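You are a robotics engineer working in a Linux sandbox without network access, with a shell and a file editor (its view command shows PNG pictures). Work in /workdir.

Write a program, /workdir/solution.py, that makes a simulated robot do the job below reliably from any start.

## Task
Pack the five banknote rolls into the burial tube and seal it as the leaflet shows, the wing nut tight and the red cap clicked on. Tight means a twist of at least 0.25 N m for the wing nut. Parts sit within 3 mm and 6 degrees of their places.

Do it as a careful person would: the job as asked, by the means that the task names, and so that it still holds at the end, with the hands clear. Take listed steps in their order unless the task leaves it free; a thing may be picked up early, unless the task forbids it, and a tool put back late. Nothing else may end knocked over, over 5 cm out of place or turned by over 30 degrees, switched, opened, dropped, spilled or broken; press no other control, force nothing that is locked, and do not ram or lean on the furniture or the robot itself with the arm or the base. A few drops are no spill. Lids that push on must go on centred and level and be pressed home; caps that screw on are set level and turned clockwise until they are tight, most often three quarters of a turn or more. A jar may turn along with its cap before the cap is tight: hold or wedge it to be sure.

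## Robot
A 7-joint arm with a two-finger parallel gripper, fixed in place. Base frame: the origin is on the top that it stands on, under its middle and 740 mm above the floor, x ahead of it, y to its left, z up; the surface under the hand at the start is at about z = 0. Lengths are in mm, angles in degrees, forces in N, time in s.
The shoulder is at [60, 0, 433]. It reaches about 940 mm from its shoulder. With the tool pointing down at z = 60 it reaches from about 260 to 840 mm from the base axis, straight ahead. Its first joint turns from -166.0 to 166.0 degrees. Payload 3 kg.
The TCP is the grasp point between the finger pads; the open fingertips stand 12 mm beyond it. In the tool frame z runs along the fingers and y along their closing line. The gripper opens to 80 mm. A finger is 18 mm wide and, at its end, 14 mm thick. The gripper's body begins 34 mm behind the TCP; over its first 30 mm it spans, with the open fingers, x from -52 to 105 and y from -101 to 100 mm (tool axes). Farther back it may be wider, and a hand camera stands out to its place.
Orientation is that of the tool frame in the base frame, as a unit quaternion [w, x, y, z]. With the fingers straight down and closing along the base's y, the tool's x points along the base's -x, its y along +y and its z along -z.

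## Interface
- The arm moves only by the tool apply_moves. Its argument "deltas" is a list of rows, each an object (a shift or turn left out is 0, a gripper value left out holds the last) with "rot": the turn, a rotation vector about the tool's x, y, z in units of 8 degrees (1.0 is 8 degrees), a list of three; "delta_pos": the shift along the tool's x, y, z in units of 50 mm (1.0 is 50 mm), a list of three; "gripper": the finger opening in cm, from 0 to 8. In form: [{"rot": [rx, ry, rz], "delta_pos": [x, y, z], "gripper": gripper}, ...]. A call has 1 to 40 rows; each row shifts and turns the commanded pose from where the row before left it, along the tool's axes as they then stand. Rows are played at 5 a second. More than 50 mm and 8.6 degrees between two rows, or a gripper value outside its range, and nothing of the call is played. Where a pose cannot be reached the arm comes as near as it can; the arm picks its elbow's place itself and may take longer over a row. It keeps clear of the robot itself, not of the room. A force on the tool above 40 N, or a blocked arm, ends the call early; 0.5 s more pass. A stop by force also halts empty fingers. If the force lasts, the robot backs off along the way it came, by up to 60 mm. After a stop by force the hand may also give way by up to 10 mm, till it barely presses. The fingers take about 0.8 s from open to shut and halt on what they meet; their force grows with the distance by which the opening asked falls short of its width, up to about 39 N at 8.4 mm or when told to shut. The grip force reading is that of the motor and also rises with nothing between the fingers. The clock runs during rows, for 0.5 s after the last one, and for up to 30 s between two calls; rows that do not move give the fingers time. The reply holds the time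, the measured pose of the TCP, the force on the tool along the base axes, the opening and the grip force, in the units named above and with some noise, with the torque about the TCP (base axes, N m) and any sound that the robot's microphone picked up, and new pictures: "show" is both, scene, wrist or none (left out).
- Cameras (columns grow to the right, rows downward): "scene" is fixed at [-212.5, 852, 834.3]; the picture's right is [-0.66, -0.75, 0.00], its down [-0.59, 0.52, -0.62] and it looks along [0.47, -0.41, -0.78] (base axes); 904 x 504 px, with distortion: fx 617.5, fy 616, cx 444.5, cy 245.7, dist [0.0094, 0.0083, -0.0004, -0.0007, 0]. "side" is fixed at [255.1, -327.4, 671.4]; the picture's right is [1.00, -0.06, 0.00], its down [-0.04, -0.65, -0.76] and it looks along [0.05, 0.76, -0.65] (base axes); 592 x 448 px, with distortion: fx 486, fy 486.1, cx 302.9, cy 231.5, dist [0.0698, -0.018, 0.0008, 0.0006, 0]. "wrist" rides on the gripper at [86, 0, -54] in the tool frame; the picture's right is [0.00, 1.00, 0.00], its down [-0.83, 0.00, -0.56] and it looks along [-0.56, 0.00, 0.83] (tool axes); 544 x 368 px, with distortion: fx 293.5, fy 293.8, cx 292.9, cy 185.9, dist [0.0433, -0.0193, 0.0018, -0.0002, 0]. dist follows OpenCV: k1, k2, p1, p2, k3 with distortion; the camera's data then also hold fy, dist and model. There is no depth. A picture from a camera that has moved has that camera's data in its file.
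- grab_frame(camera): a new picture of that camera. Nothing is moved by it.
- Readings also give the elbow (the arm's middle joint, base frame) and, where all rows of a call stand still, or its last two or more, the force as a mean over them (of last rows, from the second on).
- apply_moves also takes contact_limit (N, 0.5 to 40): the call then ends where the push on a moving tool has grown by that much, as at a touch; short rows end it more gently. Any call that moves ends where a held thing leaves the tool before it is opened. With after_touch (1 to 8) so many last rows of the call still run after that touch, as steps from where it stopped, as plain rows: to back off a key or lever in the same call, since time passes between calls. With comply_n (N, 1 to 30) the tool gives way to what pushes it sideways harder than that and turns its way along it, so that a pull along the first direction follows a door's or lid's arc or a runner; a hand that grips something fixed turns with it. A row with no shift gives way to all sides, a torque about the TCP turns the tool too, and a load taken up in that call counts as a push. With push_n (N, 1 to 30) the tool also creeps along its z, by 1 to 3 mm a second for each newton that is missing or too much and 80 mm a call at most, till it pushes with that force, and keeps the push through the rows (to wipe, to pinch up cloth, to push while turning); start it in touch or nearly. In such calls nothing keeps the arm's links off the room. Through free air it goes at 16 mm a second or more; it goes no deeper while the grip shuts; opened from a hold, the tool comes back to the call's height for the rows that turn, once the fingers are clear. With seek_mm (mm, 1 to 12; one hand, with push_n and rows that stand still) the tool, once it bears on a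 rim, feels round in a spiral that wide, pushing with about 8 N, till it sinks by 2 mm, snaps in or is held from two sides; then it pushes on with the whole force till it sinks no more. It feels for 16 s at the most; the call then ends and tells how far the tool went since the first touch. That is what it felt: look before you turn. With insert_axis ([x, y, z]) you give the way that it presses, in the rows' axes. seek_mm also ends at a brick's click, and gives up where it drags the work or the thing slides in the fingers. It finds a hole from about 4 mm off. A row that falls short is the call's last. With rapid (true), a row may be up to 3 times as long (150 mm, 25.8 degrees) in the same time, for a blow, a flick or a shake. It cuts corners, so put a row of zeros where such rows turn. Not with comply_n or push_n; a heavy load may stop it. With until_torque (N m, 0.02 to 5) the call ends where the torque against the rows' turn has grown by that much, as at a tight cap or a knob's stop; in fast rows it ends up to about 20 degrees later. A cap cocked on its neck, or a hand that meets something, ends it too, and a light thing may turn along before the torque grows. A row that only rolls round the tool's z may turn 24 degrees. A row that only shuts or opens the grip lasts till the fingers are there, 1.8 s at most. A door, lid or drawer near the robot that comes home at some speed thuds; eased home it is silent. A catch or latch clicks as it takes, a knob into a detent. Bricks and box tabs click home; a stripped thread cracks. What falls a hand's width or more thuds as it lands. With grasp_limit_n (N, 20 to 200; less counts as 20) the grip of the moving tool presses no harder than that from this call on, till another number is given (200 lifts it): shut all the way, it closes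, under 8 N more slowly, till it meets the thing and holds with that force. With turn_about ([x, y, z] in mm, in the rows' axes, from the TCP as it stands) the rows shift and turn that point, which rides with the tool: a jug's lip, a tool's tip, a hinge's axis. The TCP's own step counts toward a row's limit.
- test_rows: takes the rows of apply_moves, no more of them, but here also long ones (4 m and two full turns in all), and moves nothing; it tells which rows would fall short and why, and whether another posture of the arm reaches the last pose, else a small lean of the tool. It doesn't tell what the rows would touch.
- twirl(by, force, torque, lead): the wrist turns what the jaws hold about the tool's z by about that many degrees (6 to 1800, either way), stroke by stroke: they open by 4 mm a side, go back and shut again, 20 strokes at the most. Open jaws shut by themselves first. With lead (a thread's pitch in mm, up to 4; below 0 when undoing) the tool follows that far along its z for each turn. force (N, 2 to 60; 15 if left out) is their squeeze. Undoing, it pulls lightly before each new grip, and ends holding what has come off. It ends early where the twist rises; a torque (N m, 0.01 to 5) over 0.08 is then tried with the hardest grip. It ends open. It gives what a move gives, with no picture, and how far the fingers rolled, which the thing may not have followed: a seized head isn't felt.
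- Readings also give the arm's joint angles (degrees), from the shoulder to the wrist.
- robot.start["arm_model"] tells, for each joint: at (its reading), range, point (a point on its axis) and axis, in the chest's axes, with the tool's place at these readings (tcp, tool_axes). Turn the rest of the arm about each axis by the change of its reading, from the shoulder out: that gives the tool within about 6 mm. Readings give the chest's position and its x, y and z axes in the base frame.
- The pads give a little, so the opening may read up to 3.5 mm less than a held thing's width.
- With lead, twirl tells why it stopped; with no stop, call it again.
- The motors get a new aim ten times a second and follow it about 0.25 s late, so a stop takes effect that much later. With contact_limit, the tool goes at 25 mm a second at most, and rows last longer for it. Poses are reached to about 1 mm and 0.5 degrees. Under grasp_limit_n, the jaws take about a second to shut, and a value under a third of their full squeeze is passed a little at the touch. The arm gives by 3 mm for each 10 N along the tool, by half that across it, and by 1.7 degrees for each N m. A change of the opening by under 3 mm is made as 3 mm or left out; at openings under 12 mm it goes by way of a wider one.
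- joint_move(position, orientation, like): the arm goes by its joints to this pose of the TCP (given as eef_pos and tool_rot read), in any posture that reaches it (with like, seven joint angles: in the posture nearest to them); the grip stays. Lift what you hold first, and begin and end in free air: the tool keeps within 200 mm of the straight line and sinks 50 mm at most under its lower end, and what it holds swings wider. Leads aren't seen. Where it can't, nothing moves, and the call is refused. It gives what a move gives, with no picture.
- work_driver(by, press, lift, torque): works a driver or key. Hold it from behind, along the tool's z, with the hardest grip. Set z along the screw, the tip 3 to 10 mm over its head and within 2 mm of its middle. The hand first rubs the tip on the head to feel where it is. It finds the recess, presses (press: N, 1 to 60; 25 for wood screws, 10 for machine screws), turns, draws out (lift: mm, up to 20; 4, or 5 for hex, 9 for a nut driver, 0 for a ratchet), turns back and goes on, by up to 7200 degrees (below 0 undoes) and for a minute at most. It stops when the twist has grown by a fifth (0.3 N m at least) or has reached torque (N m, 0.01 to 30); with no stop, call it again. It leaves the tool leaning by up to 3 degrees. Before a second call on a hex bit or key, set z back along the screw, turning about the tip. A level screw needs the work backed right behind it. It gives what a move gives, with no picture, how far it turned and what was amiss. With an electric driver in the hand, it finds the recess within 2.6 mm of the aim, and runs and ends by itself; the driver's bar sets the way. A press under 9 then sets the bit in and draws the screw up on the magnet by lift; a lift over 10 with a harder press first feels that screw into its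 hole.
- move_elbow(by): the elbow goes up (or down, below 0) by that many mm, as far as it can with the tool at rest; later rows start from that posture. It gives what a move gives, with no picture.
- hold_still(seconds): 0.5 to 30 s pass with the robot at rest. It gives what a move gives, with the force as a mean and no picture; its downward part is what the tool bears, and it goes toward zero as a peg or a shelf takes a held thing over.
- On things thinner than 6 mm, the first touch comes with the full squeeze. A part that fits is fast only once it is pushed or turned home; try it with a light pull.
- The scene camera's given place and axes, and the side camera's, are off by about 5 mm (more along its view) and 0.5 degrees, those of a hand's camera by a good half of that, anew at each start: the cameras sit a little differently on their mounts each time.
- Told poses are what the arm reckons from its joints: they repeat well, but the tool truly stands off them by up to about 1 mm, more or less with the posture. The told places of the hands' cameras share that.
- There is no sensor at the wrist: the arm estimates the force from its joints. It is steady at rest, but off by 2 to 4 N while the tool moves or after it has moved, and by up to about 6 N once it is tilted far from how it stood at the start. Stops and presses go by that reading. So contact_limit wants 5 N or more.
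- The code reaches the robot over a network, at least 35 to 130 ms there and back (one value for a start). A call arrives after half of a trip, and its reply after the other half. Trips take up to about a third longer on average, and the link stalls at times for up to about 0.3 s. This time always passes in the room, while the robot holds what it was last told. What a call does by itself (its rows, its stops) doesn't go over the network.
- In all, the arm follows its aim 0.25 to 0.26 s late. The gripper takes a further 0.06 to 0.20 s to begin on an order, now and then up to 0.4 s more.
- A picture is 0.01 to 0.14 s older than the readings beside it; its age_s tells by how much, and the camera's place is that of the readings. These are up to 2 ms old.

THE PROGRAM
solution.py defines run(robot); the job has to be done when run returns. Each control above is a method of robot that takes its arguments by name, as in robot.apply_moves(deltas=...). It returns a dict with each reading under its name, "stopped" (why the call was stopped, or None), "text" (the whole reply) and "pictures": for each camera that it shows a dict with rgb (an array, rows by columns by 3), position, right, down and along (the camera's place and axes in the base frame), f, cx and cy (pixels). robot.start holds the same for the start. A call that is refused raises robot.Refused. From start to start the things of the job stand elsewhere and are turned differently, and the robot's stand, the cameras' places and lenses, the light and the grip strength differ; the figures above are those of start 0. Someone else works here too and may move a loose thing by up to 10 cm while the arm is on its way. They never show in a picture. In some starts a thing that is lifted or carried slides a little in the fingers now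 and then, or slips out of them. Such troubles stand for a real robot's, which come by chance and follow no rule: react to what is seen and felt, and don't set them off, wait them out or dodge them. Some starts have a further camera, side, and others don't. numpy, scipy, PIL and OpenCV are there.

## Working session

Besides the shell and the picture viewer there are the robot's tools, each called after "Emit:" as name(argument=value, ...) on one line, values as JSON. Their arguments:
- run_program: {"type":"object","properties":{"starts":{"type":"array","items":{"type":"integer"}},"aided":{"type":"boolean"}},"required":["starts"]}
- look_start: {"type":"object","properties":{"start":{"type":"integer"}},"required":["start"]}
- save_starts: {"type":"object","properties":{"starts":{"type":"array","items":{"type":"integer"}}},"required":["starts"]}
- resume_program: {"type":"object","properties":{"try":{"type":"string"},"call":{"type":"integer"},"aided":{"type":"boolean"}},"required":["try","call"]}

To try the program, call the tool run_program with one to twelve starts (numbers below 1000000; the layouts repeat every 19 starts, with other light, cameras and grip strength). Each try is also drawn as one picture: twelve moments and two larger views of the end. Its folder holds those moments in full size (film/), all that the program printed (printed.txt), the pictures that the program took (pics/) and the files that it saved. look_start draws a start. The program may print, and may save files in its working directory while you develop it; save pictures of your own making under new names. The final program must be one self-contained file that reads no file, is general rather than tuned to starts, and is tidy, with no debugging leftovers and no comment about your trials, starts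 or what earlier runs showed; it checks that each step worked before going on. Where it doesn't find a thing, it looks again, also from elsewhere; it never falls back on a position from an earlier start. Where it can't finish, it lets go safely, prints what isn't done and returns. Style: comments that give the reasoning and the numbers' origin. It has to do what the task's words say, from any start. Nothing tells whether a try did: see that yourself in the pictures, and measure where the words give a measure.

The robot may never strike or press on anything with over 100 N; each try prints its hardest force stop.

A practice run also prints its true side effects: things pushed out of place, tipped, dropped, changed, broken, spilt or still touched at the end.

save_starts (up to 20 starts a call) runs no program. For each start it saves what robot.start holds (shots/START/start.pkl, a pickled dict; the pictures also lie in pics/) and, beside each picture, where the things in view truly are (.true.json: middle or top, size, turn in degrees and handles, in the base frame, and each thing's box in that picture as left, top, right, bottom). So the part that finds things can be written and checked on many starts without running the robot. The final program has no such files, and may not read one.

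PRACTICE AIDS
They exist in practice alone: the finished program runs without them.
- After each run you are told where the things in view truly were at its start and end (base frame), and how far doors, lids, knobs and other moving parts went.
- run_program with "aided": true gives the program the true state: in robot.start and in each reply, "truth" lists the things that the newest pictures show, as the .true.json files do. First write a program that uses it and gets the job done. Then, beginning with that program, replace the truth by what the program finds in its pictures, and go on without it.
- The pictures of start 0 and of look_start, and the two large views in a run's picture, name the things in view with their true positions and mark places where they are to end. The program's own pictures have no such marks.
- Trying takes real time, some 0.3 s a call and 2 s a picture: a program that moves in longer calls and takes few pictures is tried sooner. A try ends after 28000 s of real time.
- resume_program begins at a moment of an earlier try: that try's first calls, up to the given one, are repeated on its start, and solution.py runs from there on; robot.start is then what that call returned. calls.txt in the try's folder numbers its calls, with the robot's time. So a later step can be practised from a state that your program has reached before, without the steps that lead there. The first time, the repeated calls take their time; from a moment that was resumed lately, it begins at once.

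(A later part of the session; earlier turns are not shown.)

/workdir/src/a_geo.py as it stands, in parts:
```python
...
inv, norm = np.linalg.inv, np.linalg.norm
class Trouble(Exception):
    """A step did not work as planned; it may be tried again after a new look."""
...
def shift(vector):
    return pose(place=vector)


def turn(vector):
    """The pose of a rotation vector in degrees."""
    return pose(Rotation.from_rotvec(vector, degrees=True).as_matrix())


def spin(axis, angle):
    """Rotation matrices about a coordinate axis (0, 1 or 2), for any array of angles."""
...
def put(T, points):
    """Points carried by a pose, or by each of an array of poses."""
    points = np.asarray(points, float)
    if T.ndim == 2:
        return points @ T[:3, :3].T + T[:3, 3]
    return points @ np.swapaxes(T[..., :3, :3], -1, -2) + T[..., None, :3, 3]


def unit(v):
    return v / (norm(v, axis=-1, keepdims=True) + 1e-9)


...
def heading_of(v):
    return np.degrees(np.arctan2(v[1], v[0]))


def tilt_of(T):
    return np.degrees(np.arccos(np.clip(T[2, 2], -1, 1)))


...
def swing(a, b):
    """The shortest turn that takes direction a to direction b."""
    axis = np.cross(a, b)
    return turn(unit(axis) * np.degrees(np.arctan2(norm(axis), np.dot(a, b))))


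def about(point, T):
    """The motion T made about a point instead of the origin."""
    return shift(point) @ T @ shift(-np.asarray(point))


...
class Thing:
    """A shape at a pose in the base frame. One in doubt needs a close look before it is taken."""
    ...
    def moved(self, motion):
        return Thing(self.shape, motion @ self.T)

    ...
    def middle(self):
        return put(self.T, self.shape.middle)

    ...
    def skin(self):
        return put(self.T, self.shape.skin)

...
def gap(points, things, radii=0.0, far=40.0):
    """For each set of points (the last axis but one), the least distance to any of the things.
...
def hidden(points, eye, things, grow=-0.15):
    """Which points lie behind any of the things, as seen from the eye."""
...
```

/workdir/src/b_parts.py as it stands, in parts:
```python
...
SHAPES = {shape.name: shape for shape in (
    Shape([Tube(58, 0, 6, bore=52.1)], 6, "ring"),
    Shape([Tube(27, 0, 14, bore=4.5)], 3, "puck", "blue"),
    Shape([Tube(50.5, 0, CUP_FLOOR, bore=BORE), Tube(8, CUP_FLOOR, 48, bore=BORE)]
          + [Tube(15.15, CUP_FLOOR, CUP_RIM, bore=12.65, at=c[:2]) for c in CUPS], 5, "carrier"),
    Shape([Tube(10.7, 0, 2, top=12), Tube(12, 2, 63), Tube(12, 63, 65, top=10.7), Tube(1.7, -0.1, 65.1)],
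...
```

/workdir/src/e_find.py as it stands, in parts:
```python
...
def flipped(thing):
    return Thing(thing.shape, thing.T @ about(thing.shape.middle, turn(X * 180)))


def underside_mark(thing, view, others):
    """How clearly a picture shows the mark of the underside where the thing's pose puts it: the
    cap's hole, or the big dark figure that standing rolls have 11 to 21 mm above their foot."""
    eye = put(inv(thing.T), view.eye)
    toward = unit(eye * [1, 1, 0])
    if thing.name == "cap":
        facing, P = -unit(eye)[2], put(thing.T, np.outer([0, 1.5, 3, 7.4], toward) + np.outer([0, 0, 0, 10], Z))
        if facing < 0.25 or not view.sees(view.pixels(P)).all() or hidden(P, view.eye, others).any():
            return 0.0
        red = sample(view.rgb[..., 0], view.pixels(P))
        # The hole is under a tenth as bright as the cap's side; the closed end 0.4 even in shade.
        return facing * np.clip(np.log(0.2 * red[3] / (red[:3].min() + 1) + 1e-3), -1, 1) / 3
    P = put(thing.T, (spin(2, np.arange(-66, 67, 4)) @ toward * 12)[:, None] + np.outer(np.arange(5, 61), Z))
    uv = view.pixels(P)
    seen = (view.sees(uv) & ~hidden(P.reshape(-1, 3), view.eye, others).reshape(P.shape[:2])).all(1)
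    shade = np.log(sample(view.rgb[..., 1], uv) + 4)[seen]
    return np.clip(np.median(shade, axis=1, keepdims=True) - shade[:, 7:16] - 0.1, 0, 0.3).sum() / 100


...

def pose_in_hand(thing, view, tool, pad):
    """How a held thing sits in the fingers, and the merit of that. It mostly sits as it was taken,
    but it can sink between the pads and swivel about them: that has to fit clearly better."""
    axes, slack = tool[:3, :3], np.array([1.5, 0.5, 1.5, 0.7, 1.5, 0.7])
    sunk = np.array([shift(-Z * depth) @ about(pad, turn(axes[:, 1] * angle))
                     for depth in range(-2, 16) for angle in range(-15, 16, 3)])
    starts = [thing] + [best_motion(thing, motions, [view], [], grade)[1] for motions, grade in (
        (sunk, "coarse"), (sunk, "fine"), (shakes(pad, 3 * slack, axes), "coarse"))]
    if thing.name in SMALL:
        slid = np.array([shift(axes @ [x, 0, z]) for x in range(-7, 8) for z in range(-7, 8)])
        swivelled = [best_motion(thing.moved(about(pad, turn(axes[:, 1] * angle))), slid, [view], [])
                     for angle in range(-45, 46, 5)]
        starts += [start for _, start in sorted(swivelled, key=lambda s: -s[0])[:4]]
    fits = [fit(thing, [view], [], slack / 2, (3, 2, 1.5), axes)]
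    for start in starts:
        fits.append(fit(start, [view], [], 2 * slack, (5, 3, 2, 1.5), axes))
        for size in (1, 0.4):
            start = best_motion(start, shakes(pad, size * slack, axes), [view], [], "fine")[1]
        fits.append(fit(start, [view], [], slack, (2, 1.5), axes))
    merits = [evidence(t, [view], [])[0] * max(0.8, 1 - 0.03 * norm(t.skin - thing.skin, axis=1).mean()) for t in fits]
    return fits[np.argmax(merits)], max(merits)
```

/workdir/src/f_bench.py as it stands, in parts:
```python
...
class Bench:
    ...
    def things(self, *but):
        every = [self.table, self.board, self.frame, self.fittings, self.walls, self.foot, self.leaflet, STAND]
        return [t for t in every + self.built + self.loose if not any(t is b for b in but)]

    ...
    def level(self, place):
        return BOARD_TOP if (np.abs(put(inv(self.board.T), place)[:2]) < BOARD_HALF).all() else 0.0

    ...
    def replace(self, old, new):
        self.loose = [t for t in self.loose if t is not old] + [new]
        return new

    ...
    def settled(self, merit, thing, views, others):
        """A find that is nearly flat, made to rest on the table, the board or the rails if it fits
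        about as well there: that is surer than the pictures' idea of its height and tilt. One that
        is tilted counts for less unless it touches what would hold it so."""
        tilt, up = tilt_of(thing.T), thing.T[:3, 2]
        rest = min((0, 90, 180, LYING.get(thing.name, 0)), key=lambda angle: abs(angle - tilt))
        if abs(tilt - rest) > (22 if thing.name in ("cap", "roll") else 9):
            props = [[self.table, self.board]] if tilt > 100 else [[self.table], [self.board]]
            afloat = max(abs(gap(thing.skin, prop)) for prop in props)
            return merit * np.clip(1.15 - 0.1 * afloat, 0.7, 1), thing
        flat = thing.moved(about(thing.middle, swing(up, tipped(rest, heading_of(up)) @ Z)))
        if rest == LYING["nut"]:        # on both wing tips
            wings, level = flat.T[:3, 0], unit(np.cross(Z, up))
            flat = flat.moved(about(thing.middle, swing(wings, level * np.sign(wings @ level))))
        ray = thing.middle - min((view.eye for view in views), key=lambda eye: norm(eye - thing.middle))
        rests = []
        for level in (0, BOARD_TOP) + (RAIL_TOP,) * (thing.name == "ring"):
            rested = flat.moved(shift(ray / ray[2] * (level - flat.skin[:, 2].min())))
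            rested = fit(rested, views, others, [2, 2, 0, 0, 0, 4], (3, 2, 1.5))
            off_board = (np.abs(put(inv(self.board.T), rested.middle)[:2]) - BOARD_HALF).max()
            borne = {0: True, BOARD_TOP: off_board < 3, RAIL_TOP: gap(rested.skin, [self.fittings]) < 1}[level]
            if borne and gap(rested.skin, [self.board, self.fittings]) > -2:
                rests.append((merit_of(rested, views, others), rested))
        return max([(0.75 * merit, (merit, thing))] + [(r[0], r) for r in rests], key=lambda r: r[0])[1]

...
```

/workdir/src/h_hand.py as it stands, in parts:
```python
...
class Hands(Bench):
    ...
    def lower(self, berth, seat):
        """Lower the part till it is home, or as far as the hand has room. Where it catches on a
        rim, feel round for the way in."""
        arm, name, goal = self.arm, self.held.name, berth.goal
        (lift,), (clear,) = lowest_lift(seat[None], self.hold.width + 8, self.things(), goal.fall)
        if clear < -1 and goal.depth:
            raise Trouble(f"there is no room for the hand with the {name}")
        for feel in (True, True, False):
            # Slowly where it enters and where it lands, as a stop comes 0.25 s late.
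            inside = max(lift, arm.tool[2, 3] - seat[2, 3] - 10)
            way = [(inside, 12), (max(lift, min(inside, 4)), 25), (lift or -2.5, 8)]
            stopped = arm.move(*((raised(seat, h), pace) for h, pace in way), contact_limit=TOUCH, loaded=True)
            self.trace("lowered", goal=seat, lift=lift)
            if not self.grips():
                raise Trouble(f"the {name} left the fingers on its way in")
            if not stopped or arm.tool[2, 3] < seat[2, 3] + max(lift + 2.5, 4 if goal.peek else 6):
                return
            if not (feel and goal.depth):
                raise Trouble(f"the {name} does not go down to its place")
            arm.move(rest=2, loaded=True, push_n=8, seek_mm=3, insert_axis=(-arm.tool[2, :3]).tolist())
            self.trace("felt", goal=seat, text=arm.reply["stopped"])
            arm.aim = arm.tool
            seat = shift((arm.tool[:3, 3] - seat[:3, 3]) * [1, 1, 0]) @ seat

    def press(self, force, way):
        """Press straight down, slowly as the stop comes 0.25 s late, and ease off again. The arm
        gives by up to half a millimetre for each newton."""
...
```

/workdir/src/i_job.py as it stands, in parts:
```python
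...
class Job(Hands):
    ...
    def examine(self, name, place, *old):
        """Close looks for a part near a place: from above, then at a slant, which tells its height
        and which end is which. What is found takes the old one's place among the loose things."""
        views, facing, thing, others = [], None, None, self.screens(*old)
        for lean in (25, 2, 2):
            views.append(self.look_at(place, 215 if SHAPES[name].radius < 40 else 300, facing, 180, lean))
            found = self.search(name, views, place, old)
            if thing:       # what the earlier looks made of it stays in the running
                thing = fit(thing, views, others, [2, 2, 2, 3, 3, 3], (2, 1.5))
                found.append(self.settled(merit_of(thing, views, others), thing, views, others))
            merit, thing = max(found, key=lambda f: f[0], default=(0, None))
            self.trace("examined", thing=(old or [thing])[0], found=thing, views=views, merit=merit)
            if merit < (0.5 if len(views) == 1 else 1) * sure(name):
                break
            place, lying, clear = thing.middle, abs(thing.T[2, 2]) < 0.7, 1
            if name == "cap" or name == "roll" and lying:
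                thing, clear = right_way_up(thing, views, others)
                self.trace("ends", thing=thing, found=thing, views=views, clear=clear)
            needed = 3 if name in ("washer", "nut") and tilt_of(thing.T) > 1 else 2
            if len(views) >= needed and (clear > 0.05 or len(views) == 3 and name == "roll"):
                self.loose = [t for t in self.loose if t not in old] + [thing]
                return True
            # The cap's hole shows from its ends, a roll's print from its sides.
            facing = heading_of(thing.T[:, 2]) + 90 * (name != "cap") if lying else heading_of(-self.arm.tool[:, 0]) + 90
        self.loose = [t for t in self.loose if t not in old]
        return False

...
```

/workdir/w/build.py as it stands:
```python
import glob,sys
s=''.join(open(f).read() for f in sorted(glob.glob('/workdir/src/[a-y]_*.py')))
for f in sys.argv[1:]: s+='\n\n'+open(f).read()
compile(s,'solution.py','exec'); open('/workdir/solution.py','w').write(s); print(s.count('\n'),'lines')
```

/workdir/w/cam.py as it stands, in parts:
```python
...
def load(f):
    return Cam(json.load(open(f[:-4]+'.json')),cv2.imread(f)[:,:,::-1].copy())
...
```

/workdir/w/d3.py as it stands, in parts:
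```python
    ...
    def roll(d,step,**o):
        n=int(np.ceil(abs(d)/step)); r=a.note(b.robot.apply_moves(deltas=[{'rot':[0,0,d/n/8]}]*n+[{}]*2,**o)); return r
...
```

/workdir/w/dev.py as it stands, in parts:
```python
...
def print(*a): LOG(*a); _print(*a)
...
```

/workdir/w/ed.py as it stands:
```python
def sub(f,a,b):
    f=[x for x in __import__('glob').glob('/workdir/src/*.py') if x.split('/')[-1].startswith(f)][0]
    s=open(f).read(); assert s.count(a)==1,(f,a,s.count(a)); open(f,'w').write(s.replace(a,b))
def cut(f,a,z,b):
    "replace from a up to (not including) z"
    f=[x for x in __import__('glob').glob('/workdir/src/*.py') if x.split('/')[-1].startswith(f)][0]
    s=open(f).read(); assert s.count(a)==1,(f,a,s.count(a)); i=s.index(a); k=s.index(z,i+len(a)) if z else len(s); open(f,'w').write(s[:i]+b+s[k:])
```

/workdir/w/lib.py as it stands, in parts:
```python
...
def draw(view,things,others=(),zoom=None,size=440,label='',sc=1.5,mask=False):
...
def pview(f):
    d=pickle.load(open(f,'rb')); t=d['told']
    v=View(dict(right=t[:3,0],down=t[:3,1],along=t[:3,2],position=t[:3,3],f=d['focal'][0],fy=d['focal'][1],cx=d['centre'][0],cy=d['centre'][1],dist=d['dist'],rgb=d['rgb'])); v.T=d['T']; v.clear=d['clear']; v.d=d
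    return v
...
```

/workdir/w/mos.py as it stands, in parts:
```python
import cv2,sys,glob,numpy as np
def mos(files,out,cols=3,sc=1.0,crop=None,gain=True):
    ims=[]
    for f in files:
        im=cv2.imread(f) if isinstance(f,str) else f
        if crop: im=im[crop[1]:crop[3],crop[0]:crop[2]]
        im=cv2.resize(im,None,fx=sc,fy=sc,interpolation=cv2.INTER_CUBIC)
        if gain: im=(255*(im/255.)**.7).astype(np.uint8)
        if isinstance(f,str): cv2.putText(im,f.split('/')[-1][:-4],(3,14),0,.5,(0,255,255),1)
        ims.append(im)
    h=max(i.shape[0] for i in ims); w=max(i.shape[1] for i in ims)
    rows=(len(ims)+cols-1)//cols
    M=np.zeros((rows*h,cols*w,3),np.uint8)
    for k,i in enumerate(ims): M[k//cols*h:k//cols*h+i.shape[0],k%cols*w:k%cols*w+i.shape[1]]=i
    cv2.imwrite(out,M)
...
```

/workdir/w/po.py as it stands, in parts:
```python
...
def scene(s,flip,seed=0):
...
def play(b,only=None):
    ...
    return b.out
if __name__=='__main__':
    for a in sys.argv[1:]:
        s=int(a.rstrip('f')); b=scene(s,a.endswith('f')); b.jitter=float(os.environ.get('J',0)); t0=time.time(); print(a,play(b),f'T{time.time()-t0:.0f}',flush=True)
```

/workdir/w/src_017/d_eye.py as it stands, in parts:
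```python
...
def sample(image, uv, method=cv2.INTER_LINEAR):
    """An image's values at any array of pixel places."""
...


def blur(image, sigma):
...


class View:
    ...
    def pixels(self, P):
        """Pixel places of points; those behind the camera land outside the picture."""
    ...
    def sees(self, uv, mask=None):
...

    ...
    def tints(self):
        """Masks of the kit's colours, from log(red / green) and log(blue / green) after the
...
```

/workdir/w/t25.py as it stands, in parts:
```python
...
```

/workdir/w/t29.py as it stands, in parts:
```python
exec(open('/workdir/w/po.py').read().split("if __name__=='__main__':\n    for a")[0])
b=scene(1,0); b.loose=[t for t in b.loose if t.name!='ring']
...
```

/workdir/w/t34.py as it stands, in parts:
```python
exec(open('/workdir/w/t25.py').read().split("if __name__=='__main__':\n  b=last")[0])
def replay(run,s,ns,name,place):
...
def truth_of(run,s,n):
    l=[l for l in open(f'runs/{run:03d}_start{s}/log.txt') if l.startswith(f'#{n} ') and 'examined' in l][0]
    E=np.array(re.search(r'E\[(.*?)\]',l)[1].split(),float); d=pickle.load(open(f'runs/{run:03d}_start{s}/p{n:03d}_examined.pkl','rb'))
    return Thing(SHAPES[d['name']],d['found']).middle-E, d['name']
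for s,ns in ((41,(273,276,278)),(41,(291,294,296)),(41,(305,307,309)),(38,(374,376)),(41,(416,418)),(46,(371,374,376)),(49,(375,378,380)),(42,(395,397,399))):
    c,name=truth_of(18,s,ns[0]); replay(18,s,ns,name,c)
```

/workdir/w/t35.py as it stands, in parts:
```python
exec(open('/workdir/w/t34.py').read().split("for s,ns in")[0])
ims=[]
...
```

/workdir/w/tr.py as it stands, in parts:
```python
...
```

View /tmp/a.png

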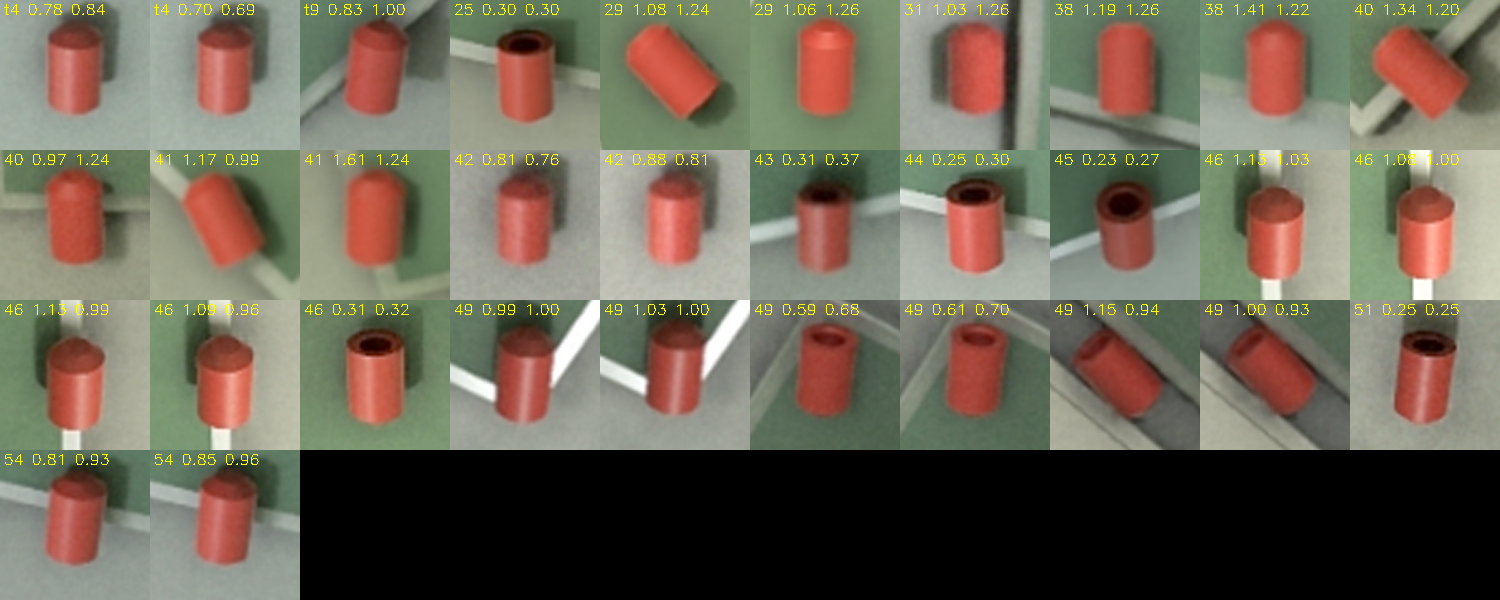

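```bash
cd /workdir && export OMP_NUM_THREADS=1 OPENBLAS_NUM_THREADS=1 && cat > w/t33.py <<'E'
from lib import *
ims=[]
for d in sorted(glob.glob('runs/01[2-8]_start*')):
    fs=[f for f in sorted(glob.glob(d+'/p*_ends.pkl')) if pickle.load(open(f,'rb'))['name']=='cap'][:9]
    for f in fs:
        v=pview(f); t=Thing(SHAPES['cap'],v.d['found'])
        up=t.T[:3,2]; t=t.moved(about(t.middle,swing(up,unit(up*[1,1,0]))))
        x=max((t,flipped(t)),key=lambda x:-unit(put(inv(x.T),v.eye))[2])
        eye=put(inv(x.T),v.eye); fa=-unit(eye)[2]
        if fa<.25: continue
        side=unit(np.cross(Z,eye)); tw=unit(eye*[1,1,0])
        P=np.outer([-5.7,-1.2,1.2,5.7],side)+np.arange(-3,3.1,.5)[:,None,None]*Z
        L=sample(v.rgb[...,1:].mean(2),v.pixels(put(x.T,P)))+3
        S=sample(v.rgb[...,1:].mean(2),v.pixels(put(x.T,[7.4*unit(tw+k*side)+Z*z for k in(-.6,0,.6) for z in (6,10,14)])))+3
        r=(L[:,1:3].mean(1)/L[:,[0,3]].min(1)).min(); r2=L[:,1:3].mean(1).min()/np.median(S)
        R=sample(v.rgb[...,0],v.pixels(put(x.T,P)))+3
        ims.append(np.vstack([draw(v,[],zoom=t,size=150,label=f"{d[-2:]} {r:.2f} {r2:.2f}")]))
        print(d[-2:],f"{r:.2f} {r2:.2f}",L[:,1:3].mean(1).min().round(),np.median(S).round(),end=' | ')
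while len(ims)%10: ims.append(ims[0]*0)
cv2.imwrite('/tmp/a.png',np.vstack([np.hstack(ims[i:i+10]) for i in range(0,len(ims),10)]))
E
python3 w/t33.py
```

```text
t4 0.60 0.42 31.0 75.0 | t4 0.54 0.35 29.0 82.0 | t9 0.56 0.43 23.0 54.0 | 25 0.21 0.06 3.0 55.0 | 29 0.62 0.75 42.0 57.0 | 31 0.74 0.78 47.0 60.0 | 38 0.57 0.67 40.0 60.0 | 40 0.53 0.63 30.0 48.0 | 41 0.75 0.61 33.0 54.0 | 42 0.59 0.38 28.0 74.0 | 42 0.69 0.42 38.0 89.0 | 43 0.20 0.05 3.0 70.0 | 44 0.14 0.05 3.0 69.0 | 45 0.17 0.06 3.0 54.0 | 46 0.86 0.37 32.0 85.0 | 46 0.84 0.35 35.0 98.0 | 46 0.81 0.35 27.0 77.0 | 46 0.78 0.33 30.0 88.0 | 46 0.16 0.04 3.0 75.0 | 49 0.75 0.37 20.0 54.0 | 49 0.66 0.34 18.0 53.0 | 49 0.43 0.38 15.0 39.0 | 49 0.45 0.39 16.0 42.0 | 49 0.88 0.50 17.0 34.0 | 49 0.82 0.51 18.0 35.0 | 51 0.19 0.07 3.0 45.0 | 54 0.56 0.31 19.0 60.0 | 54 0.60 0.33 21.0 66.0 | 
```

View /tmp/a.png

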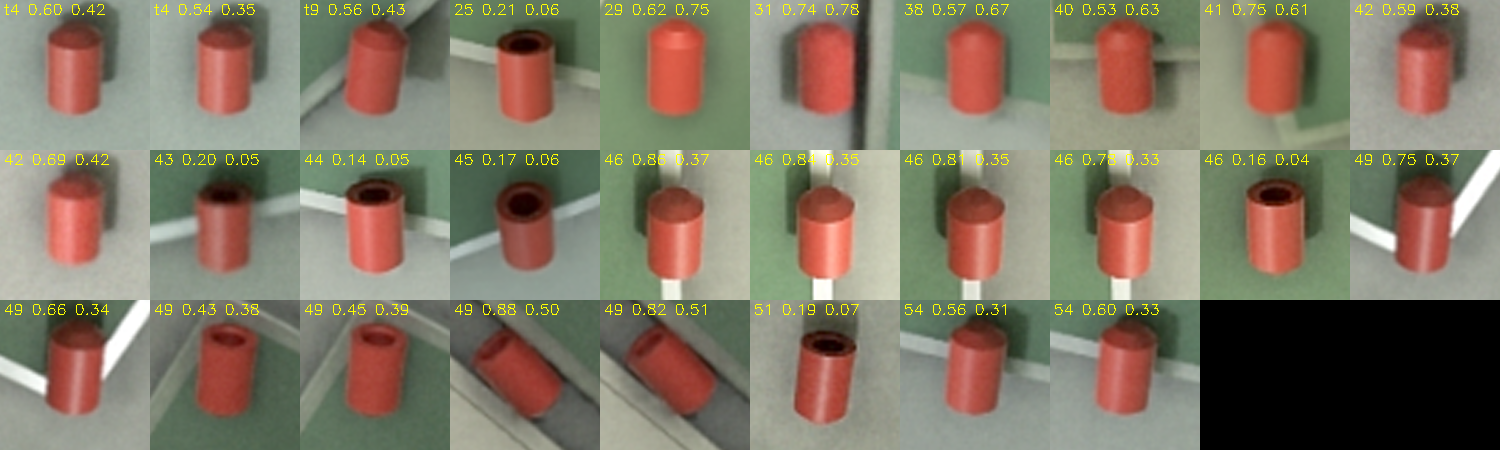

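```bash
cd /workdir && export OMP_NUM_THREADS=1 OPENBLAS_NUM_THREADS=1 && cat > w/t33.py <<'E'
from lib import *
ims=[]
def basin(x,v):
    eye=put(inv(x.T),v.eye); toward=unit(eye*[1,1,0])
    rays=spin(2,np.arange(0,360,30))@X
    best=0
    for dz in np.arange(-2.5,2.6,.5):
      for c in (0*X,-1.5*toward,1.5*toward):
        P=c+rays[:,None]*np.arange(0,6.6,.5)[:,None]*1.0+Z*dz
        P=P[:, :]
        red=sample(blur(v.rgb[...,0],.5),v.pixels(put(x.T,P)))+4
        red*= norm(P[...,:2],axis=-1)<7
        best=max(best,red.max(1).min()/red[0,0])
    return best
def sil(x,v):
    # red area near each end, in the picture
    a=np.log(blur(v.rgb,.5)+4); a=np.clip((a[...,0]-a[...,1]-.2)/.6,0,1).astype(np.float32)
    eye=put(inv(x.T),v.eye); side=unit(np.cross(Z,eye)); zs=np.arange(-6,29.1,.25)
    W=sample(a,v.pixels(put(x.T,np.outer(np.arange(-10,10.1,.25),side)+zs[:,None,None]*Z))).sum(1)*.25
    m=np.median(W[(zs>5)&(zs<18)]); f=lambda t:zs[W>t*m][[0,-1]]
    d=np.abs(f(.4)-f(.85)); return d
for d in sorted(glob.glob('runs/01[2-8]_start*')):
    fs=[f for f in sorted(glob.glob(d+'/p*_ends.pkl')) if pickle.load(open(f,'rb'))['name']=='cap'][:9]
    for f in fs:
        v=pview(f); t=Thing(SHAPES['cap'],v.d['found'])
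        up=t.T[:3,2]; t=t.moved(about(t.middle,swing(up,unit(up*[1,1,0]))))
        x=max((t,flipped(t)),key=lambda x:-unit(put(inv(x.T),v.eye))[2])
        eye=put(inv(x.T),v.eye); fa=-unit(eye)[2]
        im=draw(v,[],zoom=t,size=150,label=f"{d[-2:]} {fa:.2f} {basin(x,v):.2f}")
        cv2.putText(im,str(sil(x,v)),(3,145),0,.45,(255,255,0),1)
        u=v.pixels(put(x.T,[0*Z,23*Z])); e=75+unit(u[0]-u[1])*62; cv2.circle(im,tuple(e.astype(int)),3,(255,0,0),-1)
        ims.append(im)
while len(ims)%10: ims.append(ims[0]*0)
cv2.imwrite('/tmp/a.png',np.vstack([np.hstack(ims[i:i+10]) for i in range(0,len(ims),10)]))
E
python3 w/t33.py
```

```text
(no output)
```

View /tmp/a.png

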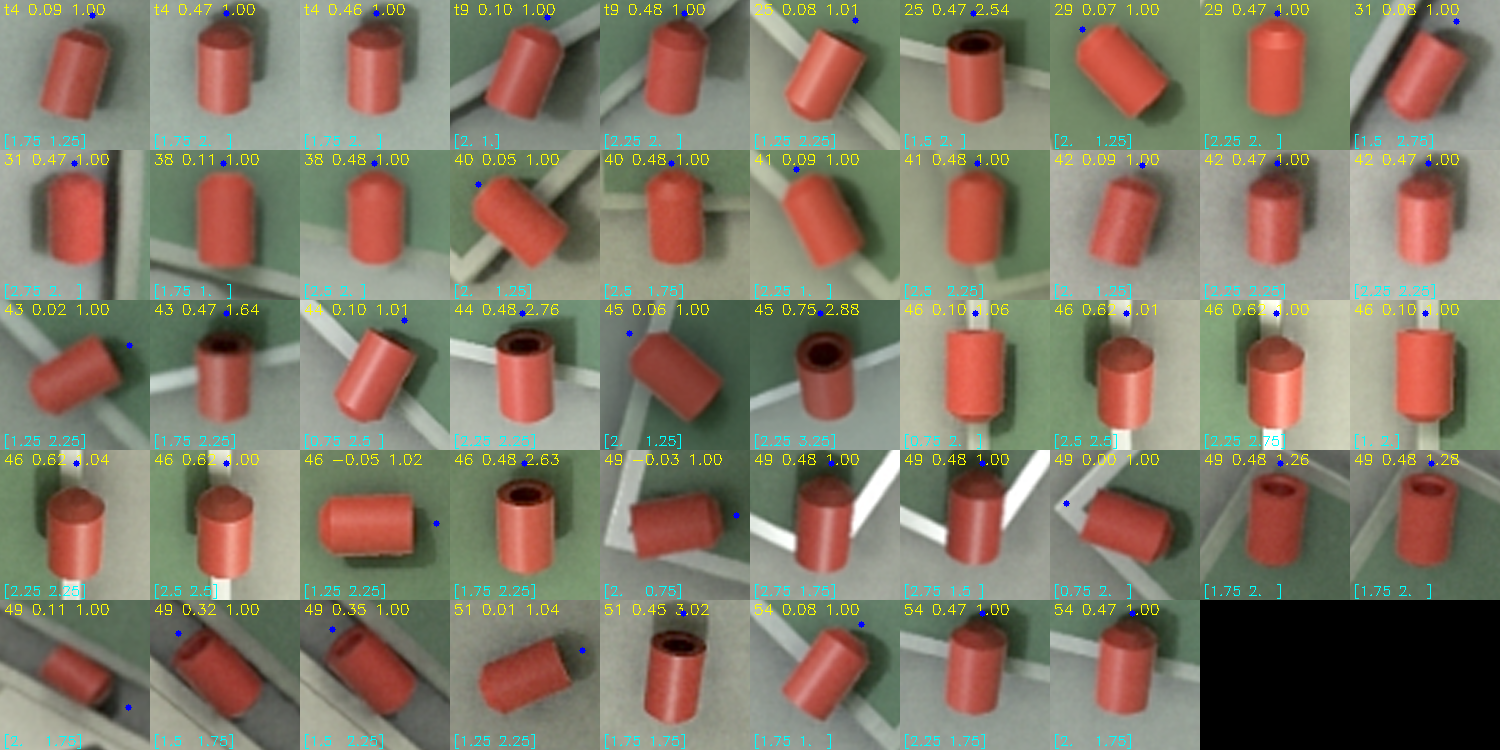

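```bash
cd /workdir && export OMP_NUM_THREADS=1 OPENBLAS_NUM_THREADS=1 && cat > /tmp/e.py <<'E'
import sys; sys.path.insert(0,'/workdir/w')
from ed import *
cut('e','def underside_mark(','def pose_in_hand(','''def cap_mouth(cap, view, others):
    """How much the end that the cap's pose puts below looks like its open end; 1 is a clear sign."""
    eye = put(inv(cap.T), view.eye)
    facing, toward = -unit(eye - cap.shape.middle)[2], unit(eye * [1, 1, 0])
    if not view.sees(view.pixels(cap.skin)).all() or hidden(cap.middle[None], view.eye, others)[0] or facing < -0.25:
        return 0.0
    if facing < 0.25:
        # From the side, the red outline narrows within 1 mm at the open end, within 2 at the dome.
        zs = np.arange(-6, 12, 0.1)
        P = np.outer(np.arange(-10, 10.1, 0.25), np.cross(Z, toward)) + zs[:, None, None] * Z
        shade = np.log(sample(view.rgb, view.pixels(put(cap.T, P))) + 4)
        width = np.clip(shade[..., 0] - shade[..., 1] - 0.2, 0, 0.6).sum(1)
        width /= np.median(width[zs > 5]) + 1e-6
        return -0.1 * ((width > 0.4) & (width < 0.85) & (zs < 5)).sum()
    # From the end, the hole is a dark spot with brighter red all round it: 3 times as bright in
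    # shade, 1.25 times where light falls in. On the dome there is no such spot.
    spots = np.array([toward * r + Z * z for r in (-1.5, 0, 1.5) for z in np.arange(-2.5, 2.6, 0.5)])
    P = spots[:, None, None] + (spin(2, np.arange(0, 360, 30)) @ X)[:, None] * np.arange(0, 6.6, 0.5)[:, None]
    red = (sample(blur(view.rgb[..., 0], 0.5), view.pixels(put(cap.T, P))) + 4) * (norm(P[..., :2], axis=-1) < 7)
    return np.clip(8 * np.log((red.max(2).min(1) / red[:, 0, 0]).max() / 1.1), -0.5, 1.5)


def roll_figure(roll, view, others):
    """How clearly the big dark figure shows where standing rolls have it, 11 to 21 mm above their
    foot; 1 is a clear sign."""
    toward = unit(put(inv(roll.T), view.eye) * [1, 1, 0])
    P = put(roll.T, (spin(2, np.arange(-66, 67, 4)) @ toward * 12)[:, None] + np.outer(np.arange(5, 61), Z))
    uv = view.pixels(P)
    seen = (view.sees(uv) & ~hidden(P.reshape(-1, 3), view.eye, others).reshape(P.shape[:2])).all(1)
    shade = np.log(sample(view.rgb[..., 1], uv) + 4)[seen]
    return np.clip(np.median(shade, axis=1, keepdims=True) - shade[:, 7:16] - 0.1, 0, 0.3).sum() / 5


def right_way_up(thing, views, others):
    """A cap or lying roll with its underside where the pictures show it, and how clear that is."""
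    sign = cap_mouth if thing.name == "cap" else roll_figure
    lead = sum(sign(thing, view, others) - sign(flipped(thing), view, others) for view in views)
    return thing if lead >= 0 else flipped(thing), abs(lead)


''')
sub('i','''(clear > 0.05 or len(views) == 3 and name == "roll"):''','''(clear >= 1 or len(views) == 3):''')
sub('i','''            # The cap's hole shows from its ends, a roll's print from its sides.
            facing = heading_of(thing.T[:, 2]) + 90 * (name != "cap") if lying else heading_of(-self.arm.tool[:, 0]) + 90
''','''            # The cap's hole shows from its ends; its dome and a roll's print show from the sides.
            endwise = name == "cap" and len(views) == 1
            facing = heading_of(thing.T[:, 2]) + 90 * (not endwise) if lying else heading_of(-self.arm.tool[:, 0]) + 90
''')
sub('f','''        return max([(0.75 * merit, (merit, thing))] + [(r[0], r) for r in rests], key=lambda r: r[0])[1]''',
'''        return max([(0.75 * merit, thing)] + rests, key=lambda r: r[0])''')
sub('h','''        for feel in (True, True, False):''','''        aimed = seat[:2, 3]
        for feel in (True, True, False):''')
sub('h','''            seat = shift((arm.tool[:3, 3] - seat[:3, 3]) * [1, 1, 0]) @ seat
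''','''            seat = shift((arm.tool[:3, 3] - seat[:3, 3]) * [1, 1, 0]) @ seat
            if norm(seat[:2, 3] - aimed) > 7:
                raise Trouble(f"the {name} slid off beside its place")
''')
E
python3 /tmp/e.py && cat > w/t36.py <<'E'
exec(open('/workdir/w/t34.py').read().split("for s,ns in")[0])
for d in sorted(glob.glob('runs/01[6-8]_start*')):
    run,s=int(d[5:8]),int(d.split('start')[1])
    L=[l for l in open(d+'/log.txt') if ' examined cap' in l]
    ns=[int(l.split()[0][1:]) for l in L]
    groups=[]
    for n in ns:
        if groups and n-groups[-1][-1]<=3 and len(groups[-1])<3: groups[-1].append(n)
        else: groups.append([n])
    for g in groups[:3]:
        if len(g)<2: continue
        try: c,name=truth_of(run,s,g[0])
        except Exception: c,name=Thing(SHAPES['cap'],pview(f'{d}/p{g[-1]:03d}_examined.pkl').d['found']).middle,'cap'
        print(d,g,'was',round(heading_of(pview(f'{d}/p{g[-1]:03d}_ends.pkl').d['found'][:,2]))); replay(run,s,g,name,c)
E
python3 w/t36.py | grep -v examined | tr '\n' ' ' | sed 's/runs/\n/g; s/  */ /g; s/None//g'
```

```text
/016_start4 [369, 371, 373] was 89 ends [0.1 2.5 0. ] 90 89  0.7 ends [0.1 2.5 0. ] 90 88  1.2 4 True 
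/016_start9 [348, 350] was 128 ends [-1.4 2.1 0. ] 90 129  1.0 ends [-1.5 2. 0. ] 90 -53  0.49 9 wants more 
/017_start25 [342, 344] was -74 ends [ 0.6 -0.3 0.4] 90 -74  1.2 ends [ 0.7 -0.4 0.4] 90 -74  2.5 25 True 
/017_start29 [380, 383] was 163 ends [ 0.1 -0.3 0.4] 90 163  0.8 ends [ 0.2 -0.2 0.4] 90 163  1.1 29 True 
/017_start31 [352, 355] was -89 ends [0. 0.3 0.4] 90 -90  1.2 ends [-0.1 0.4 0.4] 90 -90  1.8 31 True 
/018_start38 [374, 376] was -165 ends [ 0.3 -1.1 -0.6] 90 -164  0.8 ends [ 0.4 -1. -0.6] 90 -165  1.2 38 True 
/018_start40 [372, 374] was -177 ends [-0.6 -0.7 -6.2] 70 -178  0.5 ends [-1. 0.5 0.4] 90 -178  1.5 40 True 
/018_start41 [416, 418] was 163 ends [0.4 0.1 0.3] 90 163  1.3 ends [0.6 0.3 0.3] 90 163  1.8 41 True 
/018_start42 [395, 397, 399] was 88 ends [0.1 0.7 0.4] 90 88  0.8 ends [-0. 0.4 0.4] 90 88  1.3 42 True 
/018_start43 [380, 382] was -151 ends [ 0.6 -1.1 0.4] 90 -151  0.9 ends [ 0.3 -0.9 0.4] 90 -151  2.4 43 True 
/018_start44 [335, 337] was -74 ends [-0.2 0.2 0.4] 90 -73  1.7 ends [-0.4 0.1 0.4] 90 -74  3.1 44 True 
/018_start45 [394, 397] was -117 ends [-0.3 -0.7 0.4] 90 -117  0.8 ends [-0.4 -0.7 0.4] 90 -117  2.4 45 True 
/018_start46 [371, 374, 376] was 179 ends [0.7 0.6 0.4] 90 -1  1.3 ends [ 0. -0.3 0.4] 90 -1  1.8 46 True 
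/018_start46 [389, 392, 394] was 179 ends [0.7 0.7 0.4] 90 -1  1.2 ends [ 0.2 -0.4 0.4] 90 -1  1.61 46 True 
/018_start46 [448, 450] was -89 ends [1.3 0.6 0.4] 90 -89  1.0 ends [1.3 0.3 0.4] 90 -89  2.4 46 True 
/018_start49 [357, 360, 362] was 24 ends [ 0.4 -0.7 0.4] 90 24  1.4 ends [ 0.2 -0.7 0.4] 90 24  1.9 49 True 
/018_start49 [375, 378, 380] was -155 ends [ 0.6 -0.6 0.4] 90 25  1.5 ends [-1.7 -1.3 0.4] 90 24  2.49 49 True 
/018_start49 [407, 409, 411] was -97 ends [ 0.3 -2.7 -0.6] 90 89  0.5 ends [-1.1 -2.6 -0.6] 90 90  0.1 ends [-0.3 -2.5 -0.6] 90 -97  0.5 49 True 
/018_start51 [359, 361] was -142 ends [ 0.4 0.1 -0.6] 90 -142  1.1 ends [ 0.1 0.2 -0.6] 90 -142  2.6 51 True 
/018_start54 [435, 437, 439] was 99 ends [ 0.5 -0.9 0.4] 90 99  0.8 ends [ 0.3 -1. 0.4] 90 99  0.53 ends [ 0.3 -1. 0.4] 90 -81  0.46 54 True 
```

```bash
cd /workdir && export OMP_NUM_THREADS=1 OPENBLAS_NUM_THREADS=1 && cat > /tmp/e.py <<'E'
import sys; sys.path.insert(0,'/workdir/w')
from ed import *
cut('e','''    red = (sample(blur(view.rgb[..., 0], 0.5)''','''

def roll_figure''','''    uv = view.pixels(put(cap.T, P))
    red = sample(blur(view.rgb[..., 0], 0.5), uv) + 4
    rim = (red * sample(view.tints["red"], uv) * (norm(P[..., :2], axis=-1) < 7)).max(2).min(1)
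    return np.clip(8 * np.log((rim / red[:, 0, 0]).max() / 1.1 + 1e-3), -0.5, 1.5)
''')
E
python3 /tmp/e.py; python3 w/t36.py | grep -v examined | tr '\n' ' ' | sed 's/runs/\n/g; s/  */ /g; s/None//g'
```

```text
/016_start4 [369, 371, 373] was 89 ends [0.1 2.5 0. ] 90 89  0.7 ends [0.1 2.5 0. ] 90 88  1.2 4 True 
/016_start9 [348, 350] was 128 ends [-1.4 2.1 0. ] 90 129  1.0 ends [-1.5 2. 0. ] 90 127  1.5 9 True 
/017_start25 [342, 344] was -74 ends [ 0.6 -0.3 0.4] 90 -74  1.2 ends [ 0.7 -0.4 0.4] 90 -74  2.5 25 True 
/017_start29 [380, 383] was 163 ends [ 0.1 -0.3 0.4] 90 163  0.8 ends [ 0.2 -0.2 0.4] 90 163  1.1 29 True 
/017_start31 [352, 355] was -89 ends [0. 0.3 0.4] 90 -90  1.2 ends [-0.1 0.4 0.4] 90 -90  1.8 31 True 
/018_start38 [374, 376] was -165 ends [ 0.3 -1.1 -0.6] 90 -164  0.8 ends [ 0.4 -1. -0.6] 90 -165  1.2 38 True 
/018_start40 [372, 374] was -177 ends [-0.6 -0.7 -6.2] 70 -178  0.5 ends [-1. 0.5 0.4] 90 -178  1.5 40 True 
/018_start41 [416, 418] was 163 ends [0.4 0.1 0.3] 90 163  1.3 ends [0.6 0.3 0.3] 90 163  1.8 41 True 
/018_start42 [395, 397, 399] was 88 ends [0.1 0.7 0.4] 90 88  0.8 ends [-0. 0.4 0.4] 90 88  1.3 42 True 
/018_start43 [380, 382] was -151 ends [ 0.6 -1.1 0.4] 90 -151  0.9 ends [ 0.3 -0.9 0.4] 90 -151  0.4 43 wants more 
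/018_start44 [335, 337] was -74 ends [-0.2 0.2 0.4] 90 -73  1.7 ends [-0.4 0.1 0.4] 90 -74  3.1 44 True 
/018_start45 [394, 397] was -117 ends [-0.3 -0.7 0.4] 90 -117  0.8 ends [-0.4 -0.7 0.4] 90 -117  2.4 45 True 
/018_start46 [371, 374, 376] was 179 ends [0.7 0.6 0.4] 90 -1  1.3 ends [ 0. -0.3 0.4] 90 -1  1.8 46 True 
/018_start46 [389, 392, 394] was 179 ends [0.7 0.7 0.4] 90 -1  1.2 ends [ 0.2 -0.4 0.4] 90 -1  1.7 46 True 
/018_start46 [448, 450] was -89 ends [1.3 0.6 0.4] 90 -89  1.0 ends [1.3 0.3 0.4] 90 -89  2.4 46 True 
/018_start49 [357, 360, 362] was 24 ends [ 0.4 -0.7 0.4] 90 24  1.4 ends [ 0.2 -0.7 0.4] 90 24  1.9 49 True 
/018_start49 [375, 378, 380] was -155 ends [ 0.6 -0.6 0.4] 90 25  1.5 ends [-1.7 -1.3 0.4] 90 24  2.5 49 True 
/018_start49 [407, 409, 411] was -97 ends [ 0.3 -2.7 -0.6] 90 89  0.5 ends [-1.1 -2.6 -0.6] 90 90  0.1 ends [-0.3 -2.5 -0.6] 90 -97  0.5 49 True 
/018_start51 [359, 361] was -142 ends [ 0.4 0.1 -0.6] 90 -142  1.1 ends [ 0.1 0.2 -0.6] 90 -142  2.6 51 True 
/018_start54 [435, 437, 439] was 99 ends [ 0.5 -0.9 0.4] 90 99  0.8 ends [ 0.3 -1. 0.4] 90 99  1.3 54 True 
```

```bash
cd /workdir && export OMP_NUM_THREADS=1 OPENBLAS_NUM_THREADS=1 && cat > /tmp/e.py <<'E'
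import sys; sys.path.insert(0,'/workdir/w')
from ed import *
cut('e','''    uv = view.pixels(put(cap.T, P))
''','''    return np.clip(8 * np.log''','''    red, green, _ = np.moveaxis(sample(blur(view.rgb, 0.5), view.pixels(put(cap.T, P))) + 4, -1, 0)
    rim = (red * (red > 1.4 * green) * (norm(P[..., :2], axis=-1) < 7)).max(2).min(1)
''')
E
python3 /tmp/e.py; python3 w/t36.py | grep -v examined | tr '\n' ' ' | sed 's/runs/\n/g; s/  */ /g; s/None//g' | cut -c1-140
```

```text
/016_start4 [369, 371, 373] was 89 ends [0.1 2.5 0. ] 90 89  0.7 ends [0.1 2.5 0. ] 90 88  1.2 4 True 
/016_start9 [348, 350] was 128 ends [-1.4 2.1 0. ] 90 129  1.0 ends [-1.5 2. 0. ] 90 127  1.5 9 True 
/017_start25 [342, 344] was -74 ends [ 0.6 -0.3 0.4] 90 -74  1.2 ends [ 0.7 -0.4 0.4] 90 -74  2.5 25 True 
/017_start29 [380, 383] was 163 ends [ 0.1 -0.3 0.4] 90 163  0.8 ends [ 0.2 -0.2 0.4] 90 163  1.1 29 True 
/017_start31 [352, 355] was -89 ends [0. 0.3 0.4] 90 -90  1.2 ends [-0.1 0.4 0.4] 90 -90  1.8 31 True 
/018_start38 [374, 376] was -165 ends [ 0.3 -1.1 -0.6] 90 -164  0.8 ends [ 0.4 -1. -0.6] 90 -165  1.2 38 True 
/018_start40 [372, 374] was -177 ends [-0.6 -0.7 -6.2] 70 -178  0.5 ends [-1. 0.5 0.4] 90 -178  1.5 40 True 
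/018_start41 [416, 418] was 163 ends [0.4 0.1 0.3] 90 163  1.3 ends [0.6 0.3 0.3] 90 163  1.8 41 True 
/018_start42 [395, 397, 399] was 88 ends [0.1 0.7 0.4] 90 88  0.8 ends [-0. 0.4 0.4] 90 88  1.3 42 True 
/018_start43 [380, 382] was -151 ends [ 0.6 -1.1 0.4] 90 -151  0.9 ends [ 0.3 -0.9 0.4] 90 -151  2.4 43 True 
/018_start44 [335, 337] was -74 ends [-0.2 0.2 0.4] 90 -73  1.7 ends [-0.4 0.1 0.4] 90 -74  3.1 44 True 
/018_start45 [394, 397] was -117 ends [-0.3 -0.7 0.4] 90 -117  0.8 ends [-0.4 -0.7 0.4] 90 -117  2.4 45 True 
/018_start46 [371, 374, 376] was 179 ends [0.7 0.6 0.4] 90 -1  1.3 ends [ 0. -0.3 0.4] 90 -1  1.8 46 True 
/018_start46 [389, 392, 394] was 179 ends [0.7 0.7 0.4] 90 -1  1.2 ends [ 0.2 -0.4 0.4] 90 -1  1.7 46 True 
/018_start46 [448, 450] was -89 ends [1.3 0.6 0.4] 90 -89  1.0 ends [1.3 0.3 0.4] 90 -89  2.4 46 True 
/018_start49 [357, 360, 362] was 24 ends [ 0.4 -0.7 0.4] 90 24  1.4 ends [ 0.2 -0.7 0.4] 90 24  1.9 49 True 
/018_start49 [375, 378, 380] was -155 ends [ 0.6 -0.6 0.4] 90 25  1.5 ends [-1.7 -1.3 0.4] 90 24  2.5 49 True 
/018_start49 [407, 409, 411] was -97 ends [ 0.3 -2.7 -0.6] 90 89  0.5 ends [-1.1 -2.6 -0.6] 90 90  0.1 ends [-0.3 -2.5 -0.6] 90 -97  0.5 49 
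/018_start51 [359, 361] was -142 ends [ 0.4 0.1 -0.6] 90 -142  1.1 ends [ 0.1 0.2 -0.6] 90 -142  2.6 51 True 
/018_start54 [435, 437, 439] was 99 ends [ 0.5 -0.9 0.4] 90 99  0.8 ends [ 0.3 -1. 0.4] 90 99  1.3 54 True 
```

```bash
cd /workdir && export OMP_NUM_THREADS=1 OPENBLAS_NUM_THREADS=1 && cat > w/pm.py <<'E'
# plan-only with one part moved by <=100 mm to a free flat place
exec(open('/workdir/w/po.py').read().split("if __name__=='__main__':\n    for a")[0])
def moved(b,t,rng):
    for _ in range(300):
        d=rng.normal(size=3)*[1,1,0]; d=unit(d)*rng.uniform(40,100)
        x=t.moved(shift(d)@about(t.middle,turn(Z*rng.uniform(-30,30))))
        if 3<tilt_of(x.T)<45: x=x.moved(about(x.middle,swing(x.T[:3,2],Z)))
        x=x.moved(shift(Z*(b.level(x.middle)-x.skin[:,2].min())))
        if gap(x.skin,b.things(t,b.table,b.board))>3 and gap(x.skin,[b.board])>-.5 and gap(np.concatenate([o.skin for o in b.things(t,b.table,b.board,b.walls)]),[x])>3: return x
k=int(sys.argv[1]); rng=np.random.default_rng(k)
names=sys.argv[3:] or ['ring','puck','carrier','roll','pipe','lid','washer','nut','cap']
for s in range(k%2,19,int(sys.argv[2])):
    for name in names:
        b=scene(s,rng.random()<.5); T=[t for t in b.loose if t.name==name]
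        if not T: continue
        t=T[rng.integers(len(T))]; x=moved(b,t,rng)
        if x is None: continue
        b.replace(t,x); t0=time.time()
        try: o=play(b,[name])
        except Exception as e: o='CRASH '+repr(e)
        print(s,name,put(inv(b.board.T),x.middle).round(),x.middle.round(),o,f'T{time.time()-t0:.0f}',flush=True)
E
(nohup python3 w/pm.py 0 2 > /tmp/pm0 2>&1 &) ; python3 w/mock.py 9 w/dev.py 2>&1 | tail -15; (nohup python3 w/pm.py 1 2 > /tmp/pm1 2>&1 &); python3 w/build.py w/dev.py; cat /tmp/pm0
```

```text
The cap is not yet as it should be.
The cap is not yet as it should be.
The tube is packed and sealed.
end 410 calls 162 s [('ring', 0.0, 0.0, 10.0), ('puck', 0.0, 0.0, 24.0), ('carrier', 0.0, 0.0, 38.0), ('roll', 11.0, 33.0, 42.0), ('roll', -28.0, -21.0, 42.0), ('roll', 11.0, -33.0, 42.0), ('roll', 35.0, -0.0, 42.0), ('roll', -29.0, 20.0, 42.0), ('pipe', 0.0, 0.0, 16.0), ('lid', 0.0, 0.0, 116.0), ('washer', 0.0, 0.0, 148.0), ('nut', 0.0, 0.0, 156.0), ('cap', 0.0, 0.0, 177.0)]
2145 lines
0 puck [-73.  40.  15.] [245. 440.  15.] ; puck 38 c23/38 f54 T9
0 carrier [-49. 210.  32.] [269. 610.  32.] ; carrier 43 c24/13 f10 T3
0 roll [ 10. 335.  41.] [328. 735.  41.] ; rollL 12 c22/27 f1; rollL 24 c18/33; rollL 24 c23/23; rollL 62 c37/18; rollL 64* c41/18 T32
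0 pipe [ 109. -138.   63.] [427. 262.  63.] ; pipe 43 c13/11 f1 T7
0 lid [-144. -237.   24.] [174. 163.  24.] ; lid 43 c27/19 T2
0 washer [ 105. -382.    4.] [423.  18.   4.] ; washer 0 c16/12 T6
0 nut [  -8. -263.   19.] [310. 137.  19.] ; nut 40e* c21/16 (10s); nut h8 T11
0 cap [ 199. -237.    7.] [517. 163.   7.] ; capL -43 c28/26; cap h0 l0 T3
2 puck [-130.   80.   15.] [188.  30.  15.] ; puck !NOWAY puck !NOWAY puck !NOWAY puck !NOWAY puck !NOWAY puck !NOWAY puck !NOWAY puck FAIL T4
2 carrier [-79. 215.  32.] [239. 165.  32.] ; carrier 43 c10/19 f11 T2
2 roll [ 16. 406.  33.] [334. 356.  33.] ; rollL 62 c22/44 (15s); rollL 44 c14/34 (12s); rollL 24 c20/17; rollL 24 c14/17; rollL RE90* c20/23[route 3 0s] -43 c79/47 (15s) T56
2 pipe [  93. -194.   63.] [ 411. -244.   63.] ; pipe 43 c16/7 T5
2 lid [-130. -217.   24.] [ 188. -267.   24.] ; lid 43 c18/11 T3
2 washer [ 130. -220.   12.] [ 448. -270.   12.] ; washer 20 c22/16 T3
2 nut [-157. -378.   11.] [ 161. -428.   11.] ; nut 30e* c23/15; nut h62 T7
2 cap [  83. -293.   15.] [ 401. -343.   15.] ; capL 70 c44/25 f3; cap h57 l0 T3
4 puck [-122.  -14.   15.] [196. -14.  15.] ; puck 47 c70/43[route 3 0s] f53 T3
```

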